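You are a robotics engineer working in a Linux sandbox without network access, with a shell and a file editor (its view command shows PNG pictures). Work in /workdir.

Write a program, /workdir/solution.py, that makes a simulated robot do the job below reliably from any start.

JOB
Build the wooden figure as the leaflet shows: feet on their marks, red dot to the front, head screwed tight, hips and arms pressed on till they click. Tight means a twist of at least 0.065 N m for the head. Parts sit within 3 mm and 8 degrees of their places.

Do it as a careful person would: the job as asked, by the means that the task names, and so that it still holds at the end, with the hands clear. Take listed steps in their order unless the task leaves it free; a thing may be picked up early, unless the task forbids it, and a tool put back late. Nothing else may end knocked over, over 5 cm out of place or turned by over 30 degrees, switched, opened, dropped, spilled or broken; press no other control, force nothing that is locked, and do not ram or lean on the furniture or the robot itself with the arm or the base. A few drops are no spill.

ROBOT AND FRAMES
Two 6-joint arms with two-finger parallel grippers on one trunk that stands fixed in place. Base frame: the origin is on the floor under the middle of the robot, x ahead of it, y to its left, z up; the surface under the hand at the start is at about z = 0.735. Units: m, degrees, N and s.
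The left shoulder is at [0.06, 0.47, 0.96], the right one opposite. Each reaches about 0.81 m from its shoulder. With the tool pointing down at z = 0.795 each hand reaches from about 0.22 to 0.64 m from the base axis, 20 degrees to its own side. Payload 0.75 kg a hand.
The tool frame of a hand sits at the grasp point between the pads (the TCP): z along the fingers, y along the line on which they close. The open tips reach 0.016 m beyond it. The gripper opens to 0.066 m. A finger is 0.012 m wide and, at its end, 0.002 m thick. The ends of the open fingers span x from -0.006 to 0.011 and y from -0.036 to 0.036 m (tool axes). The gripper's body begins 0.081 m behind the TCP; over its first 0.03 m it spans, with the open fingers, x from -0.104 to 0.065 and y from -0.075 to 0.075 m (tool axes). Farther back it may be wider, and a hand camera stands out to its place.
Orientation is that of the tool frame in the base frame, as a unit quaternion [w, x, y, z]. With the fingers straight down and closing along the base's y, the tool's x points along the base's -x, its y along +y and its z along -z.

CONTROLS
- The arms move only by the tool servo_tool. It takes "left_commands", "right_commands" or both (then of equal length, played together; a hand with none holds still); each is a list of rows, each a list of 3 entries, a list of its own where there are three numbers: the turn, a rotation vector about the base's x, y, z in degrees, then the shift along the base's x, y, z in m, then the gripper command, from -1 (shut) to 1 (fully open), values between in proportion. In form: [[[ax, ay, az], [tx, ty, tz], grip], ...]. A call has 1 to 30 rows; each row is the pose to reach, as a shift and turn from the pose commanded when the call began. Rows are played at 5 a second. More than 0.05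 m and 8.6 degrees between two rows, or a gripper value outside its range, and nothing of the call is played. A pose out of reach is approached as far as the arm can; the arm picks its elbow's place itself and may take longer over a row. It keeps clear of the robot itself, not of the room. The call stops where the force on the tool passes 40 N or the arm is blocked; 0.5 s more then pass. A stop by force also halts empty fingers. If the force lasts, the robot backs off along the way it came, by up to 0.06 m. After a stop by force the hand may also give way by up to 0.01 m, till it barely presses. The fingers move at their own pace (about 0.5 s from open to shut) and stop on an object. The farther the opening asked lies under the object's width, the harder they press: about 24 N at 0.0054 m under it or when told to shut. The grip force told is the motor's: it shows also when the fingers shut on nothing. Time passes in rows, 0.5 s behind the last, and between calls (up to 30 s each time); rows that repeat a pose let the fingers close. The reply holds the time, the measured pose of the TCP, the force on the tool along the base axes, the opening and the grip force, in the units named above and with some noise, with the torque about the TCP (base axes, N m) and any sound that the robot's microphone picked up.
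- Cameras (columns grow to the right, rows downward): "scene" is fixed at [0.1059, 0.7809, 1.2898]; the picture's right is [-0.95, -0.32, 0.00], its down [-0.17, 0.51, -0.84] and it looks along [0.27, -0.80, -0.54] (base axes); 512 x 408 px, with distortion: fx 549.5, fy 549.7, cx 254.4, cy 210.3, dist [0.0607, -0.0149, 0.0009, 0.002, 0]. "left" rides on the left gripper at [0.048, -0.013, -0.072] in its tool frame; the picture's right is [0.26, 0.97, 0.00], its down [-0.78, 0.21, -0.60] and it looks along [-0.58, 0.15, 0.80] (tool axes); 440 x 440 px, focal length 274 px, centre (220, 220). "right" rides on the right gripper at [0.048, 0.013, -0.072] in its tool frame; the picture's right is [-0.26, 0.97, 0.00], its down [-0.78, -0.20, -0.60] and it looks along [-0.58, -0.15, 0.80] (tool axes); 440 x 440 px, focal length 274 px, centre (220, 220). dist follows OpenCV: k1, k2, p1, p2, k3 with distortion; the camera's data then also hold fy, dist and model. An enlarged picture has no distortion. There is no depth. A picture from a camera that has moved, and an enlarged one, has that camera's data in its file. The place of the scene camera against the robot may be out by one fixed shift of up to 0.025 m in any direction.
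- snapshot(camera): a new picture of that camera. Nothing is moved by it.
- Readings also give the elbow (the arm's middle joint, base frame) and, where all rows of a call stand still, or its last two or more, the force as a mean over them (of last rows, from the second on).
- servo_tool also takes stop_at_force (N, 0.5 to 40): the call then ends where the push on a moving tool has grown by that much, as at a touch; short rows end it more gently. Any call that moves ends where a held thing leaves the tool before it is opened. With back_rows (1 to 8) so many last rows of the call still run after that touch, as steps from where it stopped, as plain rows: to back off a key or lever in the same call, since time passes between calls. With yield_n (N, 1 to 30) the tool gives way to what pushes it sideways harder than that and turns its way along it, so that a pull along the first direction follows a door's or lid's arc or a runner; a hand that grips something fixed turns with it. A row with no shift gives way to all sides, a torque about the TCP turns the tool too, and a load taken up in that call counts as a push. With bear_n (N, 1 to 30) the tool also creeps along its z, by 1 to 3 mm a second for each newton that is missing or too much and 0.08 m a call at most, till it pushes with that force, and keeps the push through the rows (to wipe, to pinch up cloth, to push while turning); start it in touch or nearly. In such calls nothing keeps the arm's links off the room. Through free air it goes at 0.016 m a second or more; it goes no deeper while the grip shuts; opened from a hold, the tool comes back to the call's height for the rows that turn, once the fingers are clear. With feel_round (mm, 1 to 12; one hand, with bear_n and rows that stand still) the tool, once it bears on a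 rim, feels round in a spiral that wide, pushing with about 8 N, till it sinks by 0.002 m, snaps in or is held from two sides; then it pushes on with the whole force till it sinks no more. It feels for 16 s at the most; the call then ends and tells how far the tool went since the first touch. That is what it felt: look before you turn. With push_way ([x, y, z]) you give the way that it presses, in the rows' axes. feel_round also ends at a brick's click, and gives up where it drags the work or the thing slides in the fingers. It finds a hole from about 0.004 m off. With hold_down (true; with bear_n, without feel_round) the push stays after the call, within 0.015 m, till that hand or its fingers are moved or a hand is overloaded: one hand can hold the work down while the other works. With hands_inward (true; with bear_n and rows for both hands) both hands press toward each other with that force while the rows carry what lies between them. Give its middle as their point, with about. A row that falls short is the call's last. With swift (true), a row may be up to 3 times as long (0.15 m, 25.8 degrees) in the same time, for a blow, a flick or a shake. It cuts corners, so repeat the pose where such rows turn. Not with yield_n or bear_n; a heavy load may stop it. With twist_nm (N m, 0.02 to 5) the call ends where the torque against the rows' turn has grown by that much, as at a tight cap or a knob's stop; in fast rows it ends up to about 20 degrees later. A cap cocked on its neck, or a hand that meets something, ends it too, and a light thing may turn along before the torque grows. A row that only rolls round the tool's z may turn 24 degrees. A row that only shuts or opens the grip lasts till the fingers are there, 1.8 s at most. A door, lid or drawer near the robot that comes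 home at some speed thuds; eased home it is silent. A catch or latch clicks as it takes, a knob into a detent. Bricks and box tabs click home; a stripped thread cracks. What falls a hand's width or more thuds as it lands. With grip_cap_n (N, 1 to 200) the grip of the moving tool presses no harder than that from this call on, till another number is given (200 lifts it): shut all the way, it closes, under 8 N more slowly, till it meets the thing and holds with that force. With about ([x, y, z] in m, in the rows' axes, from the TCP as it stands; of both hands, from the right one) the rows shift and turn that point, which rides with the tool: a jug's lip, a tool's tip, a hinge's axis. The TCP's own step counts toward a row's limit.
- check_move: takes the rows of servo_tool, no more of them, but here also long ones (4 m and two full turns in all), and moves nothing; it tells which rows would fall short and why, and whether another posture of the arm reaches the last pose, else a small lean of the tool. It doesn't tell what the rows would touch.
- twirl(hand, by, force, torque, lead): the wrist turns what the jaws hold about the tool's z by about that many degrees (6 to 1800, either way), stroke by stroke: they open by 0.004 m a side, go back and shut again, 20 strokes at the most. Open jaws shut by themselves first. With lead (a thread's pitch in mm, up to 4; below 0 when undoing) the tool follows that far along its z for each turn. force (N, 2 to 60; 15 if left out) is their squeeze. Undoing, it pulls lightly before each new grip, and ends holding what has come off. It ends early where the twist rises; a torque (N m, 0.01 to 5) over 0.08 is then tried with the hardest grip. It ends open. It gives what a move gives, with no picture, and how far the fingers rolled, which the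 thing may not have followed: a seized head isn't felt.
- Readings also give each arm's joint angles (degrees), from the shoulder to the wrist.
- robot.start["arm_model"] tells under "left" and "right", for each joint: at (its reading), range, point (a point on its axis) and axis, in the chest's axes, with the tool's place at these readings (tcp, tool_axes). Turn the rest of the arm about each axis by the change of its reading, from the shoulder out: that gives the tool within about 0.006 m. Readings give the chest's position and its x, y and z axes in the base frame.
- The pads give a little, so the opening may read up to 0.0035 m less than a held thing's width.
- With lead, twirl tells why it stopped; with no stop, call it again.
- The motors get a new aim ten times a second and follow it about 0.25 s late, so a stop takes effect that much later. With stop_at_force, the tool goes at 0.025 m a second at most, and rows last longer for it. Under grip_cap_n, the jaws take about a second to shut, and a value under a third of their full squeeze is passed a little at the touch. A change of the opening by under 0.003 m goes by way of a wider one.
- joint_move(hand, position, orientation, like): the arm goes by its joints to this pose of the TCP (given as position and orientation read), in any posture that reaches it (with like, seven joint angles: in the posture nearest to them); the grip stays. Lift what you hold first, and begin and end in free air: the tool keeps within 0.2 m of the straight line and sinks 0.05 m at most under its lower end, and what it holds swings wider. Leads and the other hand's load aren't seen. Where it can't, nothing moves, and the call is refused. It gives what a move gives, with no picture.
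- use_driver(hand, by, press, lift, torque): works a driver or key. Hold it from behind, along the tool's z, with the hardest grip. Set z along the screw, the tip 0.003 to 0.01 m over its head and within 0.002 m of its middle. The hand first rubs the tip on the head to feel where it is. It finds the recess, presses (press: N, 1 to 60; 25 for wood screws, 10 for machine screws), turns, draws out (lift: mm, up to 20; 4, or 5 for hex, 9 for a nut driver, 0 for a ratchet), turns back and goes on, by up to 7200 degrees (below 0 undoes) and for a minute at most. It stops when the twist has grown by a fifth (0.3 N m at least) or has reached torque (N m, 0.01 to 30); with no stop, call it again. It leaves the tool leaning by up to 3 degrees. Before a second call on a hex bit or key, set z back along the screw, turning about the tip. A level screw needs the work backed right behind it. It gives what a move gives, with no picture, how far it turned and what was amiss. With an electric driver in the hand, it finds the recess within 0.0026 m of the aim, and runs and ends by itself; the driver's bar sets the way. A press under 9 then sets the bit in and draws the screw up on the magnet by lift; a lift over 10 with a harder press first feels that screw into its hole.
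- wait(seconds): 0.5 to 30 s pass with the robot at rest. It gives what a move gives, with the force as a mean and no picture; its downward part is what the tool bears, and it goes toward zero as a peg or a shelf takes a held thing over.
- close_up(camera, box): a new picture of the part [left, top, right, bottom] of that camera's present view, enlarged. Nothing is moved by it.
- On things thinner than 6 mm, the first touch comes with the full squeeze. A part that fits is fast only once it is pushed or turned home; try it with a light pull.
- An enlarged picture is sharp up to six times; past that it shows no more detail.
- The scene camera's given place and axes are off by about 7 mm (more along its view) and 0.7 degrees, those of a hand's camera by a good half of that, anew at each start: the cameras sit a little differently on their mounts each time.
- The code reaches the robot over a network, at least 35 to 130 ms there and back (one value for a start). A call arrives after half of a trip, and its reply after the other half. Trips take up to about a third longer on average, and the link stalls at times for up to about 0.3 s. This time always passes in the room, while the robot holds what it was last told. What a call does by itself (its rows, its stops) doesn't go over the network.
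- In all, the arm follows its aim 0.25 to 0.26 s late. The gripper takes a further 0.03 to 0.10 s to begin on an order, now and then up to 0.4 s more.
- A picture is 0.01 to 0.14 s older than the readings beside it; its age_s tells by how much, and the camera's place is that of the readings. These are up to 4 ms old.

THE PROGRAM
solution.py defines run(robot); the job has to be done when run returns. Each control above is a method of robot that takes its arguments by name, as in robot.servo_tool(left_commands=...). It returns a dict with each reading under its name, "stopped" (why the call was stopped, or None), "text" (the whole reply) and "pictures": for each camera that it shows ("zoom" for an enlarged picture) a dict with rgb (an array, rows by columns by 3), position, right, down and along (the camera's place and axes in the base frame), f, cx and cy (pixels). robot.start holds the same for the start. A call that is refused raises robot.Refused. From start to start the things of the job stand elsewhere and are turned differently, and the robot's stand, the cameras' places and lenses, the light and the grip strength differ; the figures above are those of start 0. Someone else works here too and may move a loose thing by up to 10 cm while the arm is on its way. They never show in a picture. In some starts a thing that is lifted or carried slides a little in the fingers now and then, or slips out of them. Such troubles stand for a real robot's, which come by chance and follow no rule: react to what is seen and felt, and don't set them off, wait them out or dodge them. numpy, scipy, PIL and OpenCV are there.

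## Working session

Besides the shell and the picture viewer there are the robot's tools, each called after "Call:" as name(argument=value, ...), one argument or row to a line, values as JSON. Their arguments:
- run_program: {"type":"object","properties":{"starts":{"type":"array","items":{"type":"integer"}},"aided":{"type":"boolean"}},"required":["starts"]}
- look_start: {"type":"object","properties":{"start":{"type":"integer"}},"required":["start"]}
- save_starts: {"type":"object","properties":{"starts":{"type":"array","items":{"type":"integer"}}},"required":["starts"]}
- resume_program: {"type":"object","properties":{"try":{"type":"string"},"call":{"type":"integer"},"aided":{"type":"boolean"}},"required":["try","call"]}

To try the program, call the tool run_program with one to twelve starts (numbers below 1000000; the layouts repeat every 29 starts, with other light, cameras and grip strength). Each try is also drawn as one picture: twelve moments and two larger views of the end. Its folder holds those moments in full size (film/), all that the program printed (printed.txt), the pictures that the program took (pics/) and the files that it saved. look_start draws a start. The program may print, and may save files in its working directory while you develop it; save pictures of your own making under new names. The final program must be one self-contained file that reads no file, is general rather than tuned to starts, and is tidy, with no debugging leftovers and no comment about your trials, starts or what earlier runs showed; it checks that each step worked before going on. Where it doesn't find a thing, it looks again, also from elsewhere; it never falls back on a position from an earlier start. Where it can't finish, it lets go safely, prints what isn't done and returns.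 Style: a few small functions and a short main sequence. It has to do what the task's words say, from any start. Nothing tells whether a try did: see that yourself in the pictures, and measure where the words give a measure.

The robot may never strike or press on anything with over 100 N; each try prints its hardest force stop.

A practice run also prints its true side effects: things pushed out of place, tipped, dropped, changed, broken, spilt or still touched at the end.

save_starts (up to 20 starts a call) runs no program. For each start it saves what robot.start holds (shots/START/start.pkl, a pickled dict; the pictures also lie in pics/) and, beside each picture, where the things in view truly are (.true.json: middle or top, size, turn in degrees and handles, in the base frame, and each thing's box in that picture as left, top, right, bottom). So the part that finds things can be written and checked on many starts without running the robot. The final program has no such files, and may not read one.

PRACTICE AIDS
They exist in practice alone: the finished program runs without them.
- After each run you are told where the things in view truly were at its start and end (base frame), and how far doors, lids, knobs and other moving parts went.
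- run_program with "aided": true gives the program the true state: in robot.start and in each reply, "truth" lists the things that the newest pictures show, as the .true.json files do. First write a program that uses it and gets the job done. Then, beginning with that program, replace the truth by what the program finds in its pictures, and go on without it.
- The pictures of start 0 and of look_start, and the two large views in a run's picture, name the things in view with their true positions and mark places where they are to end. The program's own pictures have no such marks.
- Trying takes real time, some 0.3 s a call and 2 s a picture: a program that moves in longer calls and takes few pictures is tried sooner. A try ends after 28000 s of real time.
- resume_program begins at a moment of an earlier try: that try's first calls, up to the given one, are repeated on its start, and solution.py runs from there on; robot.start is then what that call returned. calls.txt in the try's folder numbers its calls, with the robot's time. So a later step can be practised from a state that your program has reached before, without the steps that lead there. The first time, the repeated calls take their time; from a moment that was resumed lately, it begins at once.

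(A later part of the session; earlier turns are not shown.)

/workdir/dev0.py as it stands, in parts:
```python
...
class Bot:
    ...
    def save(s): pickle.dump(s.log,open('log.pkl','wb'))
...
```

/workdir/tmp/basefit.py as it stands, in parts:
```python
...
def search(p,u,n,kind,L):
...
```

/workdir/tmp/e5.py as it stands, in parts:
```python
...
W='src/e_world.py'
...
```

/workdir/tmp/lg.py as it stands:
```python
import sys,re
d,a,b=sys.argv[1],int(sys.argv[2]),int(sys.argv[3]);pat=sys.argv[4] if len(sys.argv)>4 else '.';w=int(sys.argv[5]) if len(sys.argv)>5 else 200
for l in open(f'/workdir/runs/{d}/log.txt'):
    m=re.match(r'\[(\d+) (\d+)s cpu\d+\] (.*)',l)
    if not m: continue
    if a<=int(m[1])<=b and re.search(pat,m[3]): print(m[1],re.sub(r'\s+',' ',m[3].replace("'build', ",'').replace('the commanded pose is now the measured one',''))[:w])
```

View /workdir/tmp/m.png

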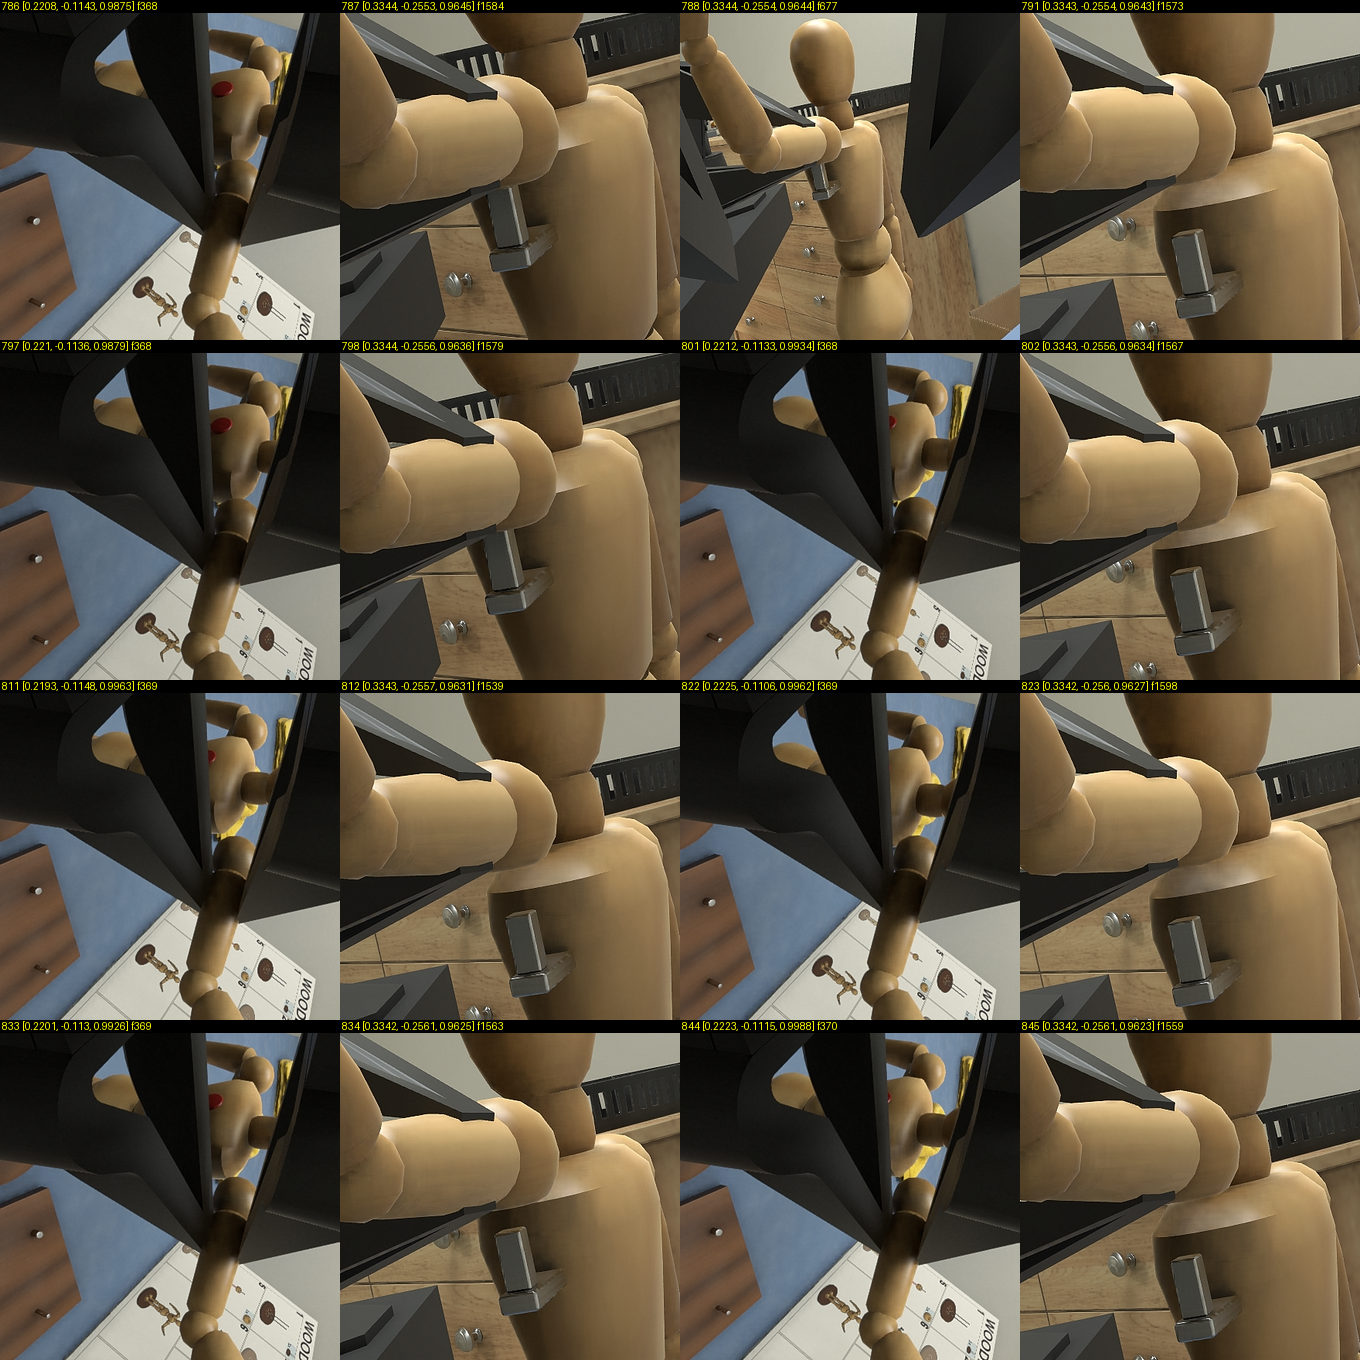

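```bash
cd /workdir; cat tmp/t34.py; for r in 023 024 025 027; do python3 tmp/t34.py $r; done 2>&1 | cut -c1-220
```

```text
import glob,re,sys,collections
R=collections.defaultdict(list)
for f in sorted(sum((glob.glob(f'/workdir/runs/{r}_*/log.txt') for r in sys.argv[1:]),[])):
    n=0
    for l in open(f):
        t=l.split('] ',1)[-1]
        if t.startswith('CHECKPOINT step'): step=int(t.split()[1][4:]);n=0
        if t.startswith('grasp'): n=0
        if t.startswith('measure'): n+=1
        if t.startswith('engage'): R[step].append(str((n-1)//2))
        if 'does not go on' in t: R[step].append('X')
        if 'check OFF' in t: R[step].append('off')
for s in sorted(R): print(s,' '.join(R[s]))
0 1 1 1 1 1 1 1 1
1 1 1 1 1 1 1 1 1
2 1 1 1 1 1 1 1 1
3 1 1 1 1 1 1 1 1
4 3 1 1 1 1 1 1 1
5 1 1 1 1 1 1 1 1
6 2 1 1 1 1 1 1 1
7 1 1 1 1 1 1 1 1
8 2 1 1 1 1 1 1 2
9 X 1 1 1 1 1 2 4 1
10 2 1 1 1 1 1 1 1
0 1 1 1 1 1 1 1 1 1
1 1 1 1 1 1 1 1 1
2 1 1 1 1 1 1 1 1
3 1 1 1 1 1 1 1 1
4 1 1 1 1 1 1 1 4
5 1 1 1 1 1 1 1
6 1 1 1 2 1 1 1
7 1 2 1 1 1 1 1
8 1 1 1 1 1 1 1
9 1 1 1 1 1 1 1
10 1 1 1 1 1 1 1
0 1 1 off 1 1 off 1 1
1 1 1 1 1 1 off 1 off
2 1 1 1 1 1 1
3 1 1 1 1 1 1
4 1 1 1 1 1 1
5 1 1 1 1 1 1
6 1 1 1 1 1 1
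7 1 1 1 2 1 1
8 1 1 1 1 1 2
9 1 1 1 1 1 1
10 1 1 1 1 1 1
0 1 1 1 1 1 1 1
1 1 1 1 1 off 1 1 1
2 1 1 1 1 1 1 1
3 1 1 1 1 1 1 1
4 1 1 1 1 1 1 1
5 1 1 1 1 1 1 1
6 1 1 1 1 1 1 1
7 1 1 1 1 1 1 1
8 1 1 1 1 1 1 1
9 1 1 1 1 2 1 1
10 1 1 1 1 1 6 1
```

```bash
cd /workdir; python3 tmp/lg.py 027_start50 697 803 "" 190 | head -70; sed -n 150,175p dev/common.py; cat dev/full.py
```

```text
697 measure [0.78 0.75] miss [ 0.67 0.15 -0.41 0.03 -0.47 0.11] hips [0.03 0.01 1.13] chest [-0.03 0.05 1.43]
697 check OK hanging arm miss [ 0.67 0.15 -0.41 0.03 -0.47 0.11] TRUE base[0.318, -0.033] y-103.0 shi(13,8,28 y0 t0) thi(-13,-0,84 y66 t0) shi(-13,8,28 y2 t0) thi(14,-1,84 y51 t0) wai(-1,-1,147 
697 CHECKPOINT step10 697
697 best_of waving arm left score 3.78 at [0.4 0.09 0.74] lean 9->80 goal [ 0.31 -0.07 0.94]
704 refind waving arm 0.76 [ 0. 0. 0.14 0.04 -0.42 0.07]
707 refind waving arm 0.72 [ 0. 0. -0.15 0.1 0.04 0.06]
713 grasp waving arm width 10.6/13.8 hold err [-0.59 -0.11 0.11 -0.95 0. 1.78] skew 0
715 find_base right [-0.02 -0.08 1.08 -0.04 0.72 -0.56]
722 measure [0.79 0.59] miss [-0.47 -0.27 -1.7 -1.11 1.07 24.71] hips [0.01 0.01 0.54] chest [0.01 0.01 0.66]
724 marks -103.6 -> -103.0 ([0.318, -0.033, 0.807], -103.0, 0)
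727 measure [0.53 0.64] miss [-0.36 -0.76 -0.08 -2.65 1.8 24.66] hips [-0.02 -0.01 0.32] chest [ 0.05 -0.06 0.72]
731 measure [0.55 0.7 ] miss [-4.2 0.35 0.19 -0.18 -0.33 14.38] hips [-0.04 -0.04 0.46] chest [ 0.06 -0.05 0.17]
737 measure [0.56 0.65] miss [-1.88 0.35 -0.37 -0.72 -0.69 8.62] hips [-0.08 -0.03 0.48] chest [ 0.08 -0.02 0.23]
741 measure [0.57 0.65] miss [-2. -0.01 -0.31 -0.48 -0.45 13.35] hips [-0.02 -0.06 0.49] chest [ 0.1 -0.08 0.32]
748 measure [0.59 0.63] miss [-1.08 0.48 -0.26 -2.84 -0.12 7.24] hips [ 0.06 -0.04 0.51] chest [ 0.1 -0.07 0.36]
752 measure [0.62 0.65] miss [-0.58 0.03 -0.21 -2.2 0.05 9.78] hips [ 0. -0. 0.45] chest [0.1 0.05 0.1 ]
758 measure [0.58 0.66] miss [-0. 0.67 0.17 -1.33 -0.93 8.68] hips [-0.01 -0.06 0.29] chest [ 0.04 -0.11 0.41]
762 measure [0.62 0.66] miss [ 0.17 0.65 0.59 -1.43 -0.55 14.88] hips [-0.01 0.02 0.28] chest [0.1 0.04 0.34]
769 measure [0.57 0.62] miss [-0.27 -0.18 -0.12 -0.12 -0.16 8.6 ] hips [ 0. -0.01 0.62] chest [0.08 0.02 0.05]
773 measure [0.57 0.67] miss [-0.69 -0.1 -0.37 0.45 -1.39 14.83] hips [-0.01 -0.02 0.45] chest [ 0.12 -0.01 0.13]
780 measure [0.58 0.64] miss [-0.31 0.26 0.16 -0.74 0.38 8.55] hips [-0.01 -0.02 0.52] chest [ 0.09 -0.01 0.13]
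784 measure [0.61 0.69] miss [ 0.26 0.14 0.31 -0.18 0.58 13.62] hips [ 0.01 -0.01 0.44] chest [ 0.08 -0.02 0.22]
791 measure [0.73 0.63] miss [ 0.25 0.05 -0.5 -0.94 0.24 3.62] hips [-0.04 -0.04 0.74] chest [ 0.08 -0.05 0.35]
791 engage miss [ 0.25 0.05 -0.5 -0.94 0.24 3.62]
792 lower 0.003 miss [ 0.41 0.1 -0.31 -1.07 0.2 1.07]
795 measure [0.76 0.63] miss [ 0.47 -0.45 -0.17 -1.01 0.19 1.53] hips [ 0.03 -0.01 0.72] chest [ 0.17 -0.04 0.35]
796  servo_tool {} None heard: snap
803 measure [0.76 0.68] miss [-0.4 0.45 -0.29 0.09 0.29 -0.11] hips [-0.01 0. 0.42] chest [ 0.04 -0.14 0.74]
803 check OK waving arm miss [-0.4 0.45 -0.29 0.09 0.29 -0.11] TRUE base[0.318, -0.033] y-103.0 shi(13,9,28 y-1 t0) thi(-13,-0,84 y66 t0) shi(-13,8,28 y2 t0) thi(14,-1,84 y51 t0) wai(-1,-0,147 y
803 CHECKPOINT clear 803
def run(robot):
    global Rig,World
    if robot.start['time_s']>1:
        import glob
        for path in sorted(glob.glob('/workdir/runs/*/ck_*_*.pkl'),reverse=True):
            r=pickle.load(open(path,'rb'))['readings']
            if abs(r['time_s']-robot.start['time_s'])<3 and norm(np.r_[r['left_position'],r['right_position']]-np.r_[robot.start['left_position'],robot.start['right_position']])<0.002: break
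        else: print('no checkpoint');return
        rig,world,_=restore(robot,path);D.stage=path.split('_')[-1][:-4];dbg('RESUME',path);Rig,World=(lambda r:rig),(lambda:world)
    D.t0=robot.start['time_s']
    try: _run(robot)
    except Cap: print('CAPPED')
    dbg('END',on_figure())
```

```bash
cd /workdir; cat > tmp/t50.py <<'E'
import glob,re,sys,cv2,numpy as np
name=sys.argv[1];step0={'hanging':9,'waving':10}[name];ims=[]
for f in sorted(sum((glob.glob(f'/workdir/runs/{r}_*/log.txt') for r in sys.argv[2:]),[])):
    n=0;step=-1;calls=[]
    for l in open(f):
        t=l.split('] ',1)[-1]
        if t.startswith('CHECKPOINT step'): step=int(t.split()[1][4:]);calls=[]
        if t.startswith('grasp'): calls=[]
        if t.startswith('measure'): calls.append(int(l[1:].split()[0]))
        if step==step0 and (t.startswith('engage') or 'does not go on' in t):
            p=glob.glob(f[:-7]+f'dbg/{calls[2]:04d}_*_{name}.jpg')
            if p:
                im=cv2.imread(p[0]);w=im.shape[0];im=cv2.resize(im[:,:2*w],(400,200),interpolation=cv2.INTER_AREA)
                cv2.putText(im,f"{f.split('/')[-2]} n={(len(calls)-1)//2}",(2,14),0,.5,(0,255,255),2);ims.append(im)
ims+=[ims[0]*0]*(-len(ims)%4)
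cv2.imwrite('/workdir/tmp/m.png',np.vstack([np.hstack(ims[k:k+4]) for k in range(0,len(ims),4)]))
E
python3 tmp/t50.py waving 023 024 025 027
```

```text
(no output)
```

View /workdir/tmp/m.png

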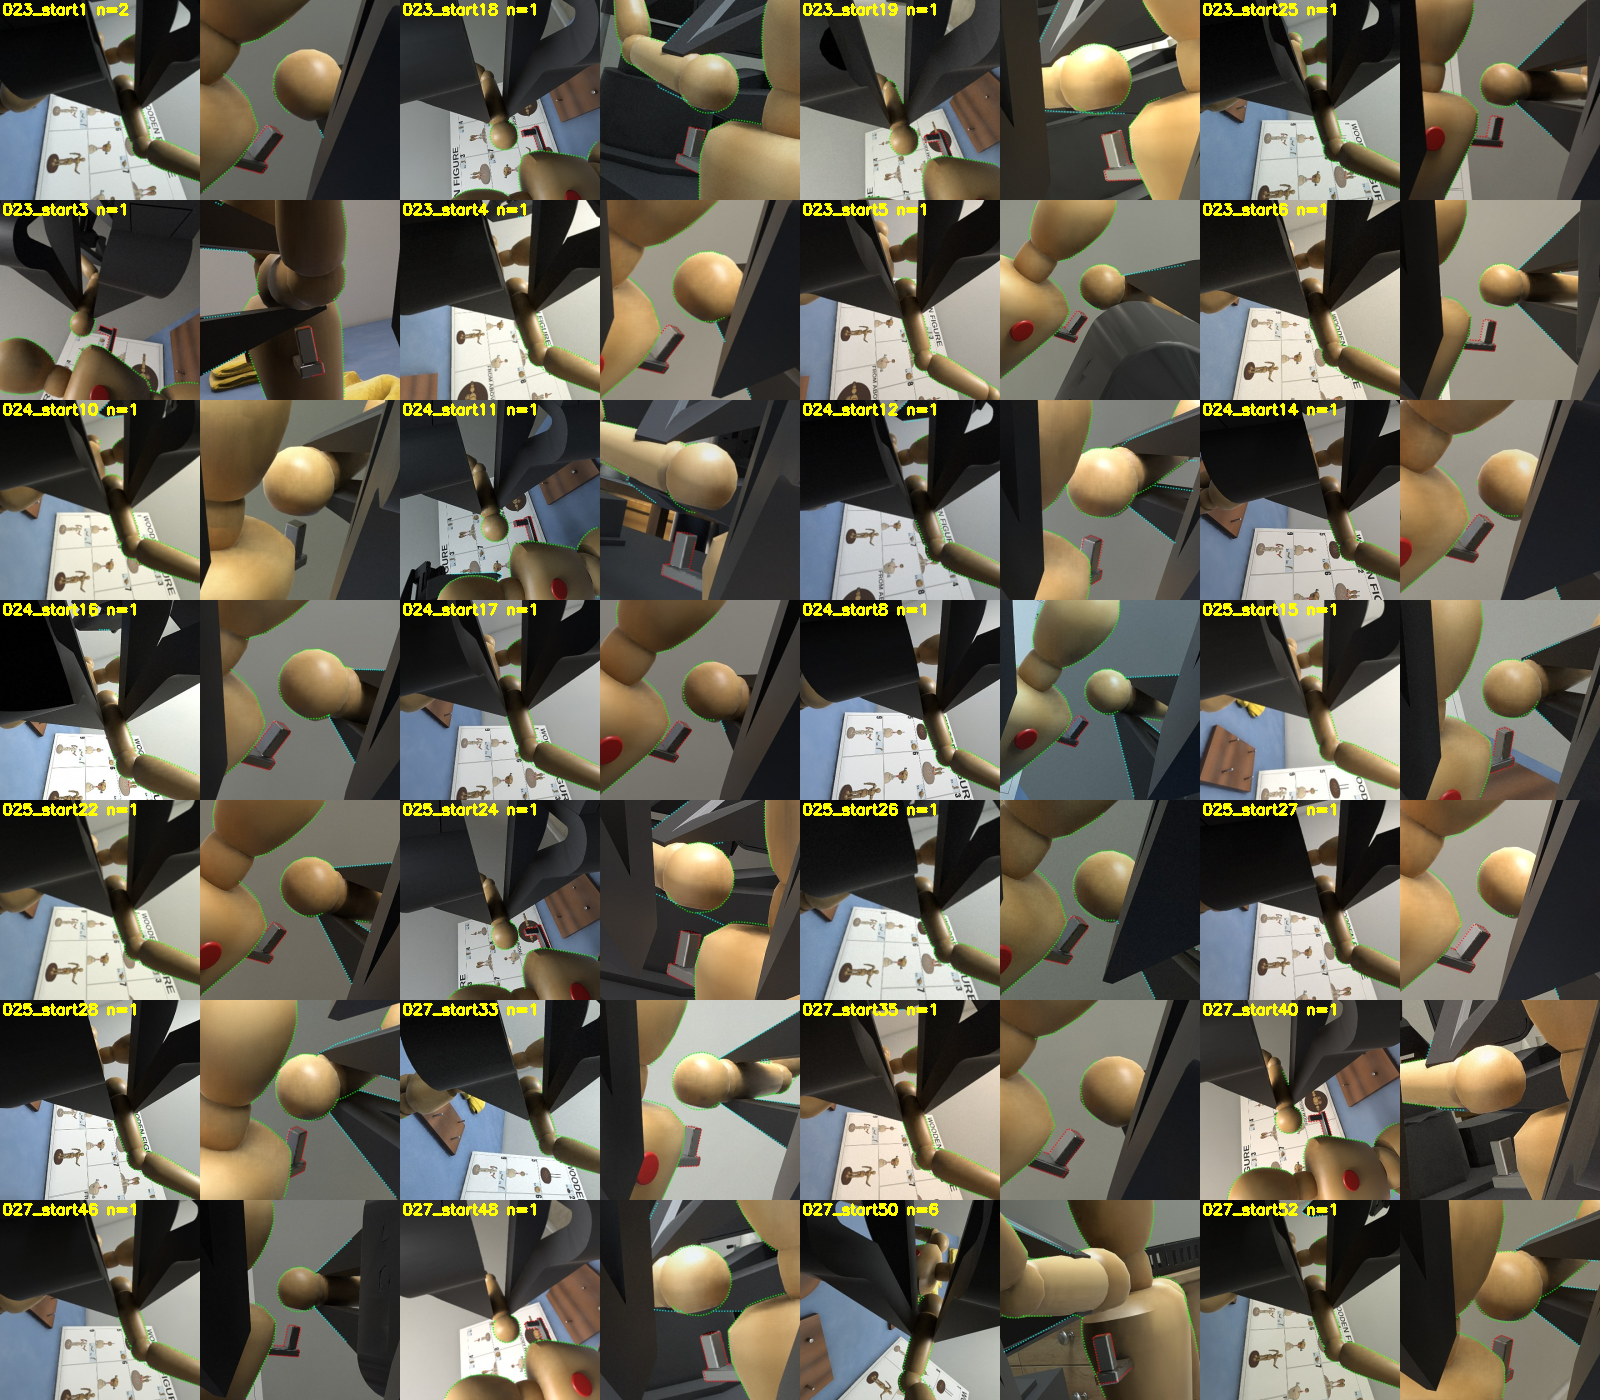

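```bash
cd /workdir; python3 tmp/t50.py hanging 023 024 025 027
```

```text
(no output)
```

View /workdir/tmp/m.png

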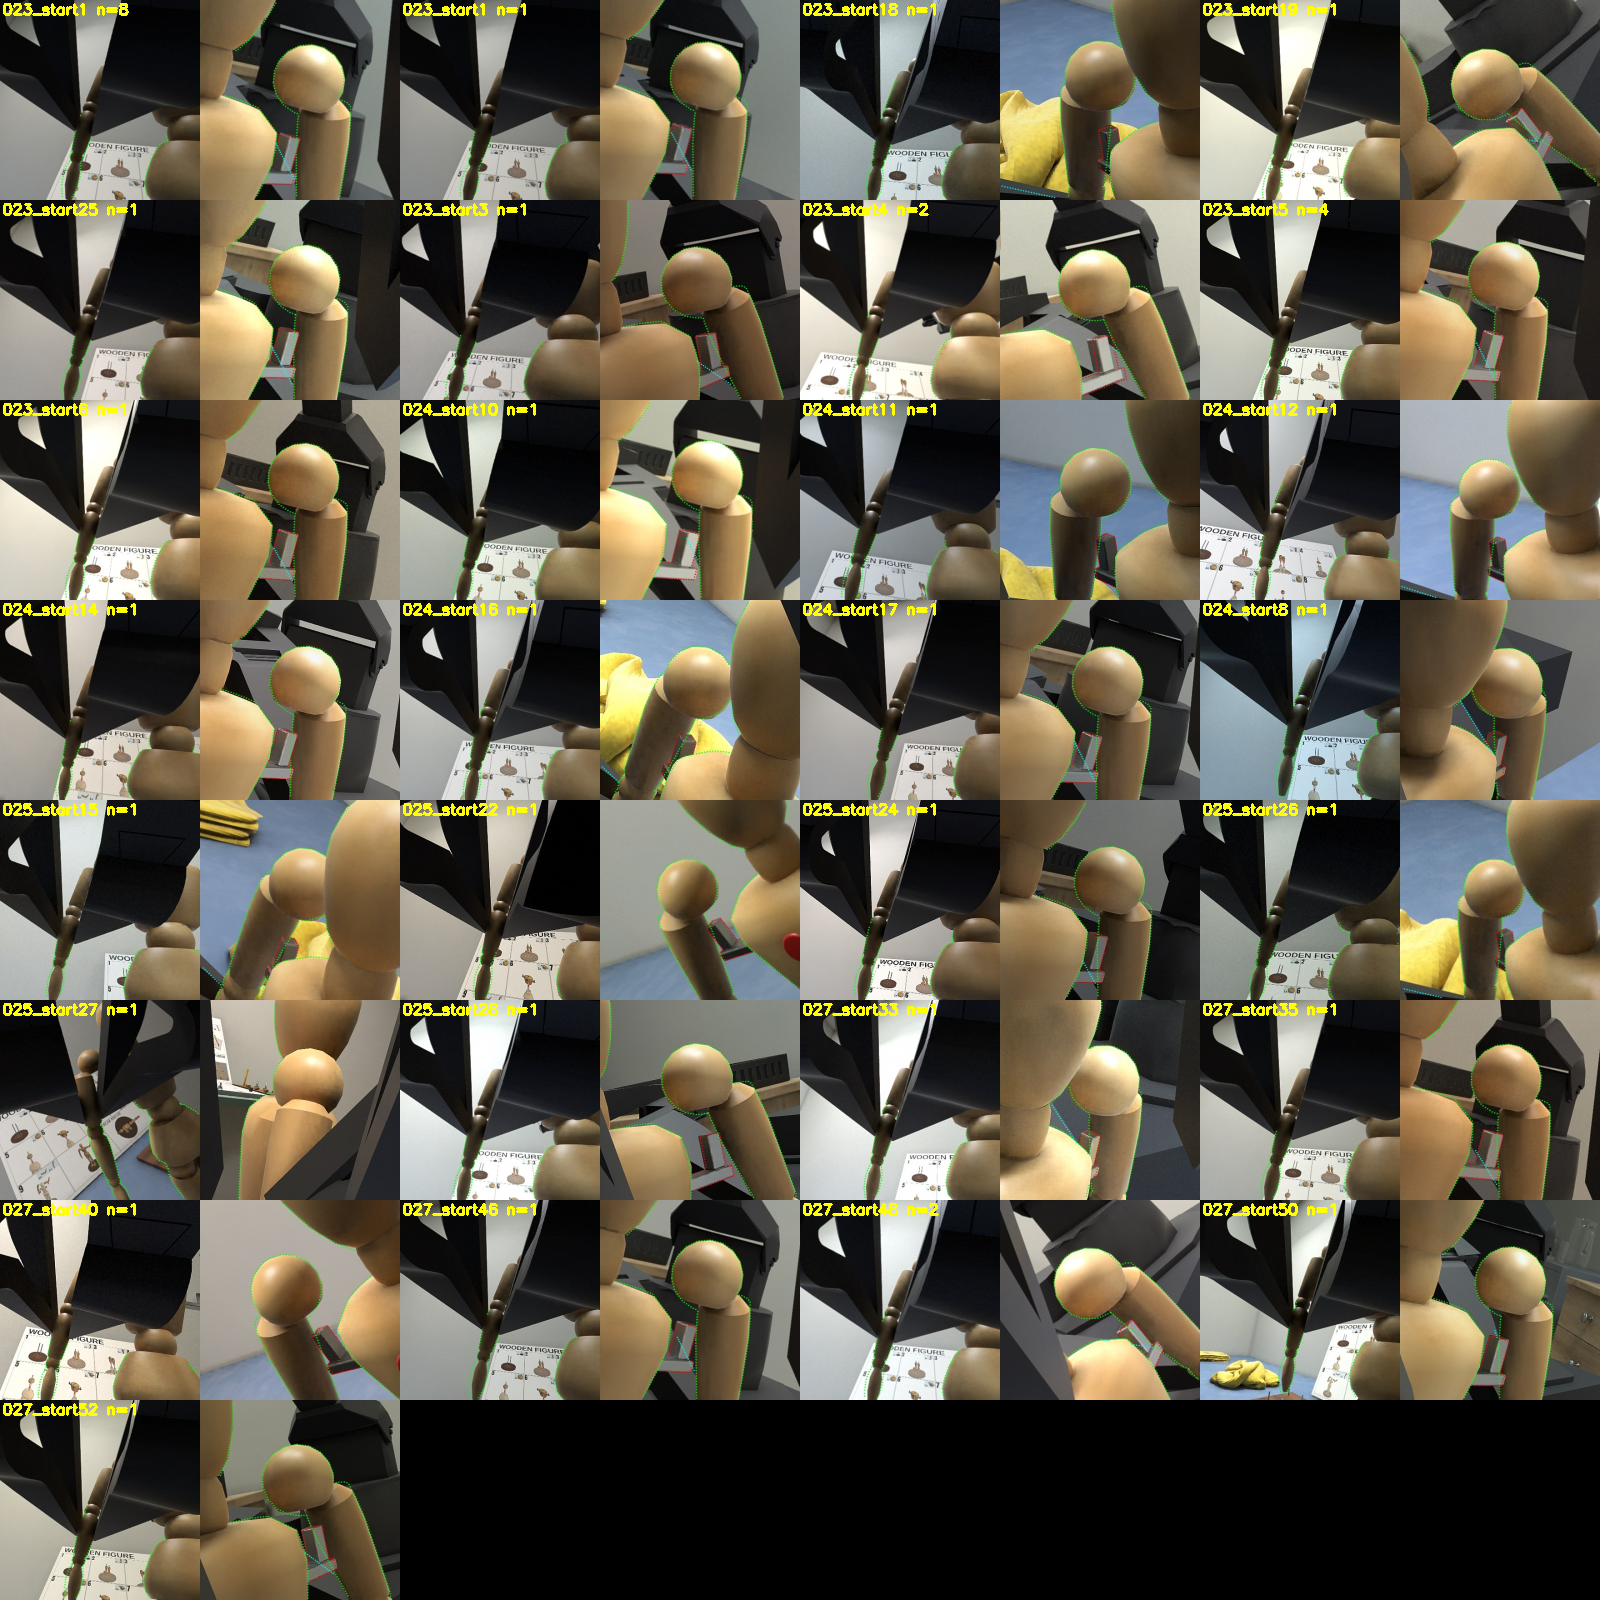

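```bash
cd /workdir; python3 - <<'E'
import glob,re
for f in sorted(glob.glob('runs/02[1-8]_*/log.txt')):
    L=[l.split('] ',1)[-1].strip() for l in open(f)];o=[]
    for i,l in enumerate(L):
        if l.startswith('best_of base'):
            seg=L[i+1:i+14];e=next((k for k,s in enumerate(seg) if s.startswith(('best_of','CHECKPOINT'))),len(seg));seg=seg[:e]
            r=[s for s in seg if s.startswith('refind base')];t=[s[:50] for s in seg if s.startswith('TROUBLE')]
            o.append(l.split()[2][0]+' '+re.search(r'lean \S+',l)[0][5:]+' '+(re.sub(r'\s+',' ',r[-1][12:]) if len(r)>2 else '')+' '.join(t))
    if o: print(f.split('/')[1],' | '.join(o))
E
```

```text
021_start0 l 20->20 
021_start13 l 30->30 TROUBLE the left hand was stopped: stopped in row  | l 20->20 
021_start2 l 20->20 
021_start7 l 20->20 
021_start9 l 20->20 
022_start18 l 20->20 
022_start19 l 20->20 
022_start25 l 20->20 
022_start3 l 20->20 
022_start4 l 20->20 TROUBLE the left hand was stopped: stopped in row  | l 20->20 TROUBLE the base is not where it was ['build', 'bu | l 20->20 TROUBLE the base is not where it was ['build', 'bu | l 20->20 TROUBLE the base is not where it was ['build', 'bu | l 20->20 TROUBLE the base is not where it was ['build', 'bu | l 20->20 TROUBLE the base is not where it was ['build', 'bu | l 20->20 TROUBLE the base is not where it was ['build', 'bu
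022_start5 l 20->20 
022_start6 l 20->20 
023_start18 l 20->20 0.9 [-0.08 0.14 0.14 -1.06 0.8 0.18]
023_start19 r 20->20 0.81 [ 0.04 0.08 -0.15 -0.4 -0.06 0.09]
023_start25 l 20->20 0.85 [-0.14 -0.11 0.22 -1.75 -0.2 0.08]
023_start3 l 20->20 0.87 [ 0.08 -0.06 -0.1 -3.2 0.94 -0.25]
023_start4 l 20->20 0.85 [-0.15 -0.1 -7.61 -1.07 0.5 0.3 ]
023_start5 l 20->20 0.84 [-0.19 0.05 -0.16 -0.13 0.23 0.37]
023_start6 l 20->20 0.89 [-0.08 -0.07 -0.17 0.15 0.31 0.13]
024_start10 l 20->20 0.89 [ 0.04 0.12 -0.88 4.72 0.39 0.04]
024_start11 l 20->20 TROUBLE the base is not where it was ['build', 'sh | l 20->20 0.87 [ 0.11 0.08 0.01 -0.57 0.41 0.08]
024_start14 l 20->20 0.87 [-0.05 0.18 0.27 -1.32 -0.67 -0.01]
024_start15 l 20->20 0.83 [ 0.2 0.28 0.1 -0.29 -0.66 0.91]
024_start16 l 20->20 0.9 [-0.1 0.1 -0.16 -0.65 0.84 0.31]
024_start17 l 20->20 0.87 [ 0. 0.04 0.36 0.22 0.41 -0.03]
024_start8 l 20->20 0.89 [ 0.02 -0. -0. -0.27 -0.16 0.08]
025_start15 l 20->20 TROUBLE the left hand was stopped: stopped in row  TROUBLE the left hand did not get to its place ['s | l 20->20 0.88 [ 0.14 -0. -0.52 0.72 0.4 0.41]
025_start21 l 20->20 TROUBLE the left hand was stopped: stopped in row  TROUBLE the left hand did not get to its place ['s | l 20->20 TROUBLE the left hand was stopped: stopped in row  TROUBLE the left hand did not get to its place ['s | l 20->20 TROUBLE the left hand was stopped: stopped in row 
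025_start23 l 20->20 TROUBLE the left hand did not get to its place ['b | l 20->20 TROUBLE the left hand did not get to its place ['b | l 20->20 TROUBLE the left hand did not get to its place ['b TROUBLE the left hand did not get to its place ['s
025_start24 r 20->20 0.92 [-0.11 -0.03 0.19 -0.23 -1.02 0.05]
025_start27 l 20->20 0.93 [ 0.11 0.09 -0.13 -0.43 0.6 0.42]
025_start28 r 20->20 0.85 [-0.06 0.05 0.28 -0.75 -0.58 0.25]
026_start23 l 20->20 TROUBLE the left hand did not get to its place ['s
027_start33 l 20->20 0.84 [ 0.15 -0.04 0.21 -0.02 -0.09 -0.5 ]
027_start35 l 30->30 0.91 [-0.04 0.26 0.04 -0.26 0.18 0.32]
027_start40 l 30->30 0.91 [-0.05 0.06 -0.18 0.13 -0.63 -0.08]
027_start42 l 50->50 TROUBLE the left hand was stopped: stopped in row  TROUBLE the left hand did not get to its place ['s | l 50->50 TROUBLE the left hand was stopped: stopped in row  | l 60->60 TROUBLE the left hand was stopped: stopped in row 
027_start46 r 50->50 0.84 [-0.09 0.14 0.21 1.29 0.15 0.28] | l 30->30 0.89 [-0.06 0.19 -0.15 -0.25 0.05 -0.09]
027_start48 r 40->40 0.85 [ 0.02 0.28 -0.03 0.19 0.51 -0.12]
027_start50 l 40->40 0.93 [-0.04 -0.01 0.34 -0.2 0.46 0.01]
027_start52 r 30->30 0.87 [ 0.05 0.15 0.47 -0.52 0.17 -0.11]
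028_start42 l 50->50 TROUBLE the left hand was stopped: stopped in row 
```

```bash
cd /workdir; cut -c1-330 runs/028_start42/log.txt | head -30; cat runs/028_start42/moves.txt | cut -c1-170 | sed -n 1,24p; awk '$1>=202 && $1<=222' runs/029_start71/calls.txt | tr '\n' ';'
```

```text
[144 154s cpu1] RESUME /workdir/runs/027_start42/ck_0144_shift.pkl
[144 154s cpu1] CHECKPOINT shift 144
[144 154s cpu19] best_of shin left score 4.61 at [0.36 0.15 0.76] lean 20->20 goal [ 0.32 -0.03  0.73]
[148 182s cpu20] refind shin 0.87 [ 0.05 -0.18 -0.18  0.34  0.09 -0.5 ]
[150 184s cpu20] refind shin 0.87 [-0.08 -0.07  0.61  0.26 -0.18 -0.15]
[156 191s cpu20] grasp shin width 15.4/17.1 hold err [-0.27  0.04 -0.05  0.81  0.    0.37] skew 0
[163 204s cpu20] set_down at [ 0.32 -0.03  0.73] miss
[164 204s cpu20] refind shin 0.79 [-0.24 -0.05 -4.4   0.61  1.12 -0.5 ]
[164 204s cpu21] best_of chest left score 3.73 at [0.41 0.07 0.76] lean 20->20 goal [ 0.44 -0.05  0.73]
[170 213s cpu22] refind chest 0.65 [ 0.05  0.01 -0.02 -0.64  0.18 -0.48]
[173 215s cpu22] refind chest 0.68 [ 0.04  0.01 -0.14  0.53 -0.03 -0.2 ]
[179 222s cpu22] grasp chest width 27.2/29.2 hold err [-0.45 -0.26 -0.01 -1.7   0.   -0.77] skew 0
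[187 234s cpu22] set_down at [ 0.44 -0.05  0.73] miss
[188 234s cpu22] refind chest 0.7 [ 0.04  0.02  0.12 -0.56  0.9  -0.43]
[188 234s cpu24] best_of base left score 1.61 at [0.54 0.07 0.81] lean 50->50 goal [0.38 0.08 0.76]
[192 243s cpu24] refind base 0.65 [-0.02 -0.05  0.15  0.8   0.43  0.07]
[195 246s cpu24] refind base 0.7 [-0.04 -0.02 -0.11 -0.03  0.44  0.04]
[201 253s cpu24] grasp base width 29.4/29.6 hold err [-0.05 -0.32  0.4  -2.16  0.   -0.4 ] skew 0
[203 258s cpu26]     servo_tool {} stopped in row 5 (left hand): the force on the tool passed its limit at 40 N (the readings are from after the stop); the commanded pose is now the measured one stopped in row 5 (left hand): the force on the tool passed its limit at 40 N (the readings are from after the stop); the commanded pose
[204 263s cpu26]     servo_tool {} stopped in row 24 (left hand): the held thing left the tool; the commanded pose is now the measured one stopped in row 24 (left hand): the held thing left the tool; the commanded pose is now the measured one
[204 263s cpu26] TROUBLE the left hand was stopped: stopped in row 24 (left hand): the held thing left the tool; the commanded pose is now the measured one ['move_over', 'set_down', 'travel', 'play', 'play'] TRUE base[0.488, 0.064] y-51.0 
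[206 266s cpu26] T the left hand was stopped: stopped in row 24 (left hand): the held thing left the tool; the commanded pose is now the measured one
[206 266s cpu26] END base[0.488, 0.064] y-51.0 
145 right 13 0 - 28.0 -20.84 105.9 -1.3 97.17 -46.77 4.2 2.5 2.9 0.03 -0.11 -0.05 0.274 -0.3613 1.0879
146 left 4 0 - -29.8 -21.27 106.93 4.44 95.65 50.11 2.8 -1.7 2.2 0.0 0.13 0.0 0.2769 0.3635 1.0848
147 left 20 0 - -58.2 25.82 105.35 29.21 45.43 -87.54 -1.6 3.5 2.8 0.2 0.08 0.11 0.3476 0.1379 0.8209
149 left 3 0 - -57.55 28.13 105.5 30.82 42.93 -88.39 0.0 -2.1 3.9 0.17 0.04 0.15 0.3529 0.1392 0.8041
151 left 3 0 - -56.83 30.44 104.89 31.8 41.47 -89.81 -3.5 5.1 2.5 0.06 0.05 0.09 0.3588 0.1403 0.7897
152 left 2 0 - -56.79 30.73 105.03 32.18 40.62 -90.18 -1.1 3.0 0.7 -0.14 -0.07 -0.13 0.3593 0.1392 0.7872
153 left 2 0 - -56.75 30.74 105.08 32.08 40.78 -90.05 2.2 -3.5 -2.4 -0.12 0.05 0.0 0.359 0.1403 0.7868
154 left 2 0 - -56.73 30.58 105.03 32.04 41.62 -89.79 1.5 -2.1 -4.1 0.19 -0.02 0.06 0.359 0.1426 0.7883
155 left 2 0 - -56.67 30.48 105.07 31.94 41.21 -89.73 -0.5 0.9 -2.9 0.17 0.09 0.12 0.3594 0.1414 0.7888
156 left 4 0 - -56.72 30.53 105.02 32.07 40.86 -89.83 1.1 -2.3 0.8 0.15 0.08 0.15 0.3597 0.1398 0.7887
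157 left 5 0 shin -56.82 26.66 104.45 29.8 44.76 -86.46 1.1 -1.4 -4.3 -0.16 -0.05 -0.11 0.3595 0.1396 0.819
158 left 20 0 shin -61.61 41.1 79.09 -4.85 41.71 19.58 0.3 -1.6 2.8 0.24 0.04 -0.06 0.3181 -0.0312 0.8067
159 left 3 0 shin -61.56 42.96 79.55 -6.36 38.93 21.45 0.1 -1.7 3.4 0.18 0.04 -0.04 0.3168 -0.0334 0.7891
160 left 2 0 shin -61.54 42.95 79.87 -5.92 38.57 20.88 3.9 -6.7 -1.7 0.0 0.07 0.02 0.3175 -0.0321 0.7877
161 left 2 0 shin -61.57 43.08 79.96 -5.88 37.98 20.6 -3.1 4.1 0.8 -0.18 -0.06 0.04 0.318 -0.033 0.7866
162 left 4 0 - -61.56 43.17 79.92 -5.85 38.19 20.67 -3.3 5.0 2.0 -0.15 -0.17 0.0 0.3177 -0.0323 0.7857
163 left 5 0 - -60.83 36.47 83.95 -5.77 41.06 21.13 5.0 -8.5 -3.9 -0.22 -0.06 0.06 0.3159 -0.0155 0.8252
165 left 4 0 - -60.75 36.39 84.01 -5.88 41.21 21.36 4.0 -8.1 -2.9 0.02 -0.09 -0.04 0.316 -0.0147 0.8255
166 left 11 0 - -49.97 33.26 94.91 6.82 32.29 -9.22 1.5 -1.4 2.2 0.2 0.08 0.0 0.4025 0.082 0.8052
167 left 2 0 - -50.14 34.48 93.69 6.49 33.29 -8.26 -4.6 5.7 0.7 -0.13 -0.17 -0.02 0.4019 0.0798 0.7994
168 left 2 0 - -50.16 34.45 93.67 5.86 32.99 -7.66 -0.5 -1.0 -3.5 -0.06 -0.1 -0.04 0.4015 0.078 0.8
169 left 2 0 - -49.88 34.17 93.69 5.77 32.85 -7.82 2.6 -3.1 -4.6 0.12 0.17 0.04 0.404 0.0787 0.8026
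171 left 3 0 - -49.98 36.49 92.86 6.98 31.11 -9.19 -4.6 4.8 2.5 0.13 0.19 0.09 0.4075 0.0756 0.788
172 left 2 0 - -50.12 36.91 92.23 6.72 31.26 -8.74 -5.3 7.0 1.2 -0.2 -0.12 -0.03 0.4078 0.0727 0.7872
202 239.7 s servo_tool;203 240.7 s servo_tool;204 242.2 s servo_tool;205 243.8 s servo_tool;206 246.9 s servo_tool;207 250.0 s servo_tool;208 255.6 s servo_tool;209 261.1 s servo_tool;210 266.7 s servo_tool;211 272.2 s servo_tool;212 273.6 s servo_tool;213 274.6 s servo_tool;214 275.5 s servo_tool;215 276.5 s servo_tool;216 277.4 s servo_tool;217 278.6 s servo_tool;218 279.5 s servo_tool;219 280.9 s servo_tool;220 282.4 s servo_tool;221 284.0 s servo_tool;222 284.1 s close_up;
```

```bash
cd /workdir; sed -n '/^19[0-9] /p;/^20[0-9] /p' runs/028_start42/moves.txt | cut -c1-170; ls runs/028_start42/dbg | tail -5; ls runs/028_start42/film; python3 - <<'E'
from PIL import Image
import glob
F=sorted(glob.glob('/workdir/runs/028_start42/film/*'))[-3:]+sorted(glob.glob('/workdir/runs/028_start42/dbg/*'))[-2:]
I=[Image.open(f).convert('RGB') for f in F];W=Image.new('RGB',(1536,850))
for k,i in enumerate(I): W.paste(i,(k%3*512,k//3*410))
W.save('/workdir/tmp/m.png');print(F)
E
```

```text
190 left 19 0 - -23.63 48.14 60.85 -51.37 65.27 96.01 1.7 0.1 1.8 0.16 0.09 -0.18 0.5428 0.1041 0.884
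191 left 2 0 - -23.75 48.63 61.33 -52.03 64.79 96.38 -0.1 0.5 1.9 0.07 0.06 -0.12 0.5412 0.1026 0.8777
193 left 3 0 - -25.4 50.6 59.47 -51.98 63.7 94.97 -0.8 0.2 1.7 0.1 0.1 -0.2 0.5385 0.0867 0.8676
194 left 2 0 - -25.4 50.63 59.18 -51.97 63.78 94.81 -7.0 2.6 -0.8 0.0 -0.12 0.17 0.5392 0.0862 0.8689
196 left 3 0 - -26.27 52.66 58.4 -52.44 62.44 95.29 -9.6 5.4 1.2 0.12 0.12 -0.2 0.5377 0.0777 0.8529
197 left 2 0 - -26.36 52.8 57.82 -52.4 62.56 95.31 -4.2 2.1 -1.5 -0.01 0.01 -0.03 0.5386 0.0761 0.8547
198 left 2 0 - -26.54 52.67 58.1 -52.52 62.08 95.37 1.1 -0.7 -2.5 0.02 -0.06 0.08 0.5382 0.0746 0.8547
199 left 2 0 - -26.54 52.73 57.97 -52.49 62.57 95.11 1.6 -0.6 -2.6 -0.12 -0.13 0.16 0.5369 0.0746 0.8548
200 left 2 0 - -26.55 52.67 58.0 -51.98 62.56 95.0 2.3 -1.3 -2.5 -0.09 -0.09 0.17 0.5369 0.0756 0.8541
201 left 4 0 - -26.52 52.53 58.26 -52.06 62.31 94.71 9.4 -5.8 0.0 -0.09 0.18 -0.12 0.5372 0.076 0.8542
202 left 5 0 base -26.49 51.86 57.95 -50.32 64.2 92.47 5.4 -3.1 -12.8 -0.1 -0.14 0.2 0.5333 0.0795 0.8593
203 left 25 1 base -27.03 51.7 55.36 -44.9 67.93 82.82 -0.1 1.0 -2.4 0.11 -0.12 -0.08 0.5283 0.0844 0.8639
204 left 25 1 base -35.52 41.83 61.36 -19.83 66.09 40.55 2.5 -1.9 1.3 0.13 0.08 -0.06 0.4929 0.0849 0.8897
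205 left 4 0 - -35.49 41.8 61.38 -19.96 66.13 40.62 -9.1 6.1 -0.3 -0.09 -0.18 0.07 0.4928 0.0849 0.89
206 left 5 0 - -33.32 39.78 59.5 -19.98 71.58 40.62 0.7 -0.1 -3.8 -0.1 -0.16 0.1 0.4985 0.1043 0.9182
0170_004_find.jpg
0173_005_find.jpg
0188_006_find.jpg
0192_007_find.jpg
0195_008_find.jpg
00_0s.png
01_21s.png
02_35s.png
03_55s.png
04_76s.png
05_94s.png
06_112s.png
07_138s.png
08_176s.png
09_210s.png
10_234s.png
11_266s.png
['/workdir/runs/028_start42/film/09_210s.png', '/workdir/runs/028_start42/film/10_234s.png', '/workdir/runs/028_start42/film/11_266s.png', '/workdir/runs/028_start42/dbg/0192_007_find.jpg', '/workdir/runs/028_start42/dbg/0195_008_find.jpg']
```

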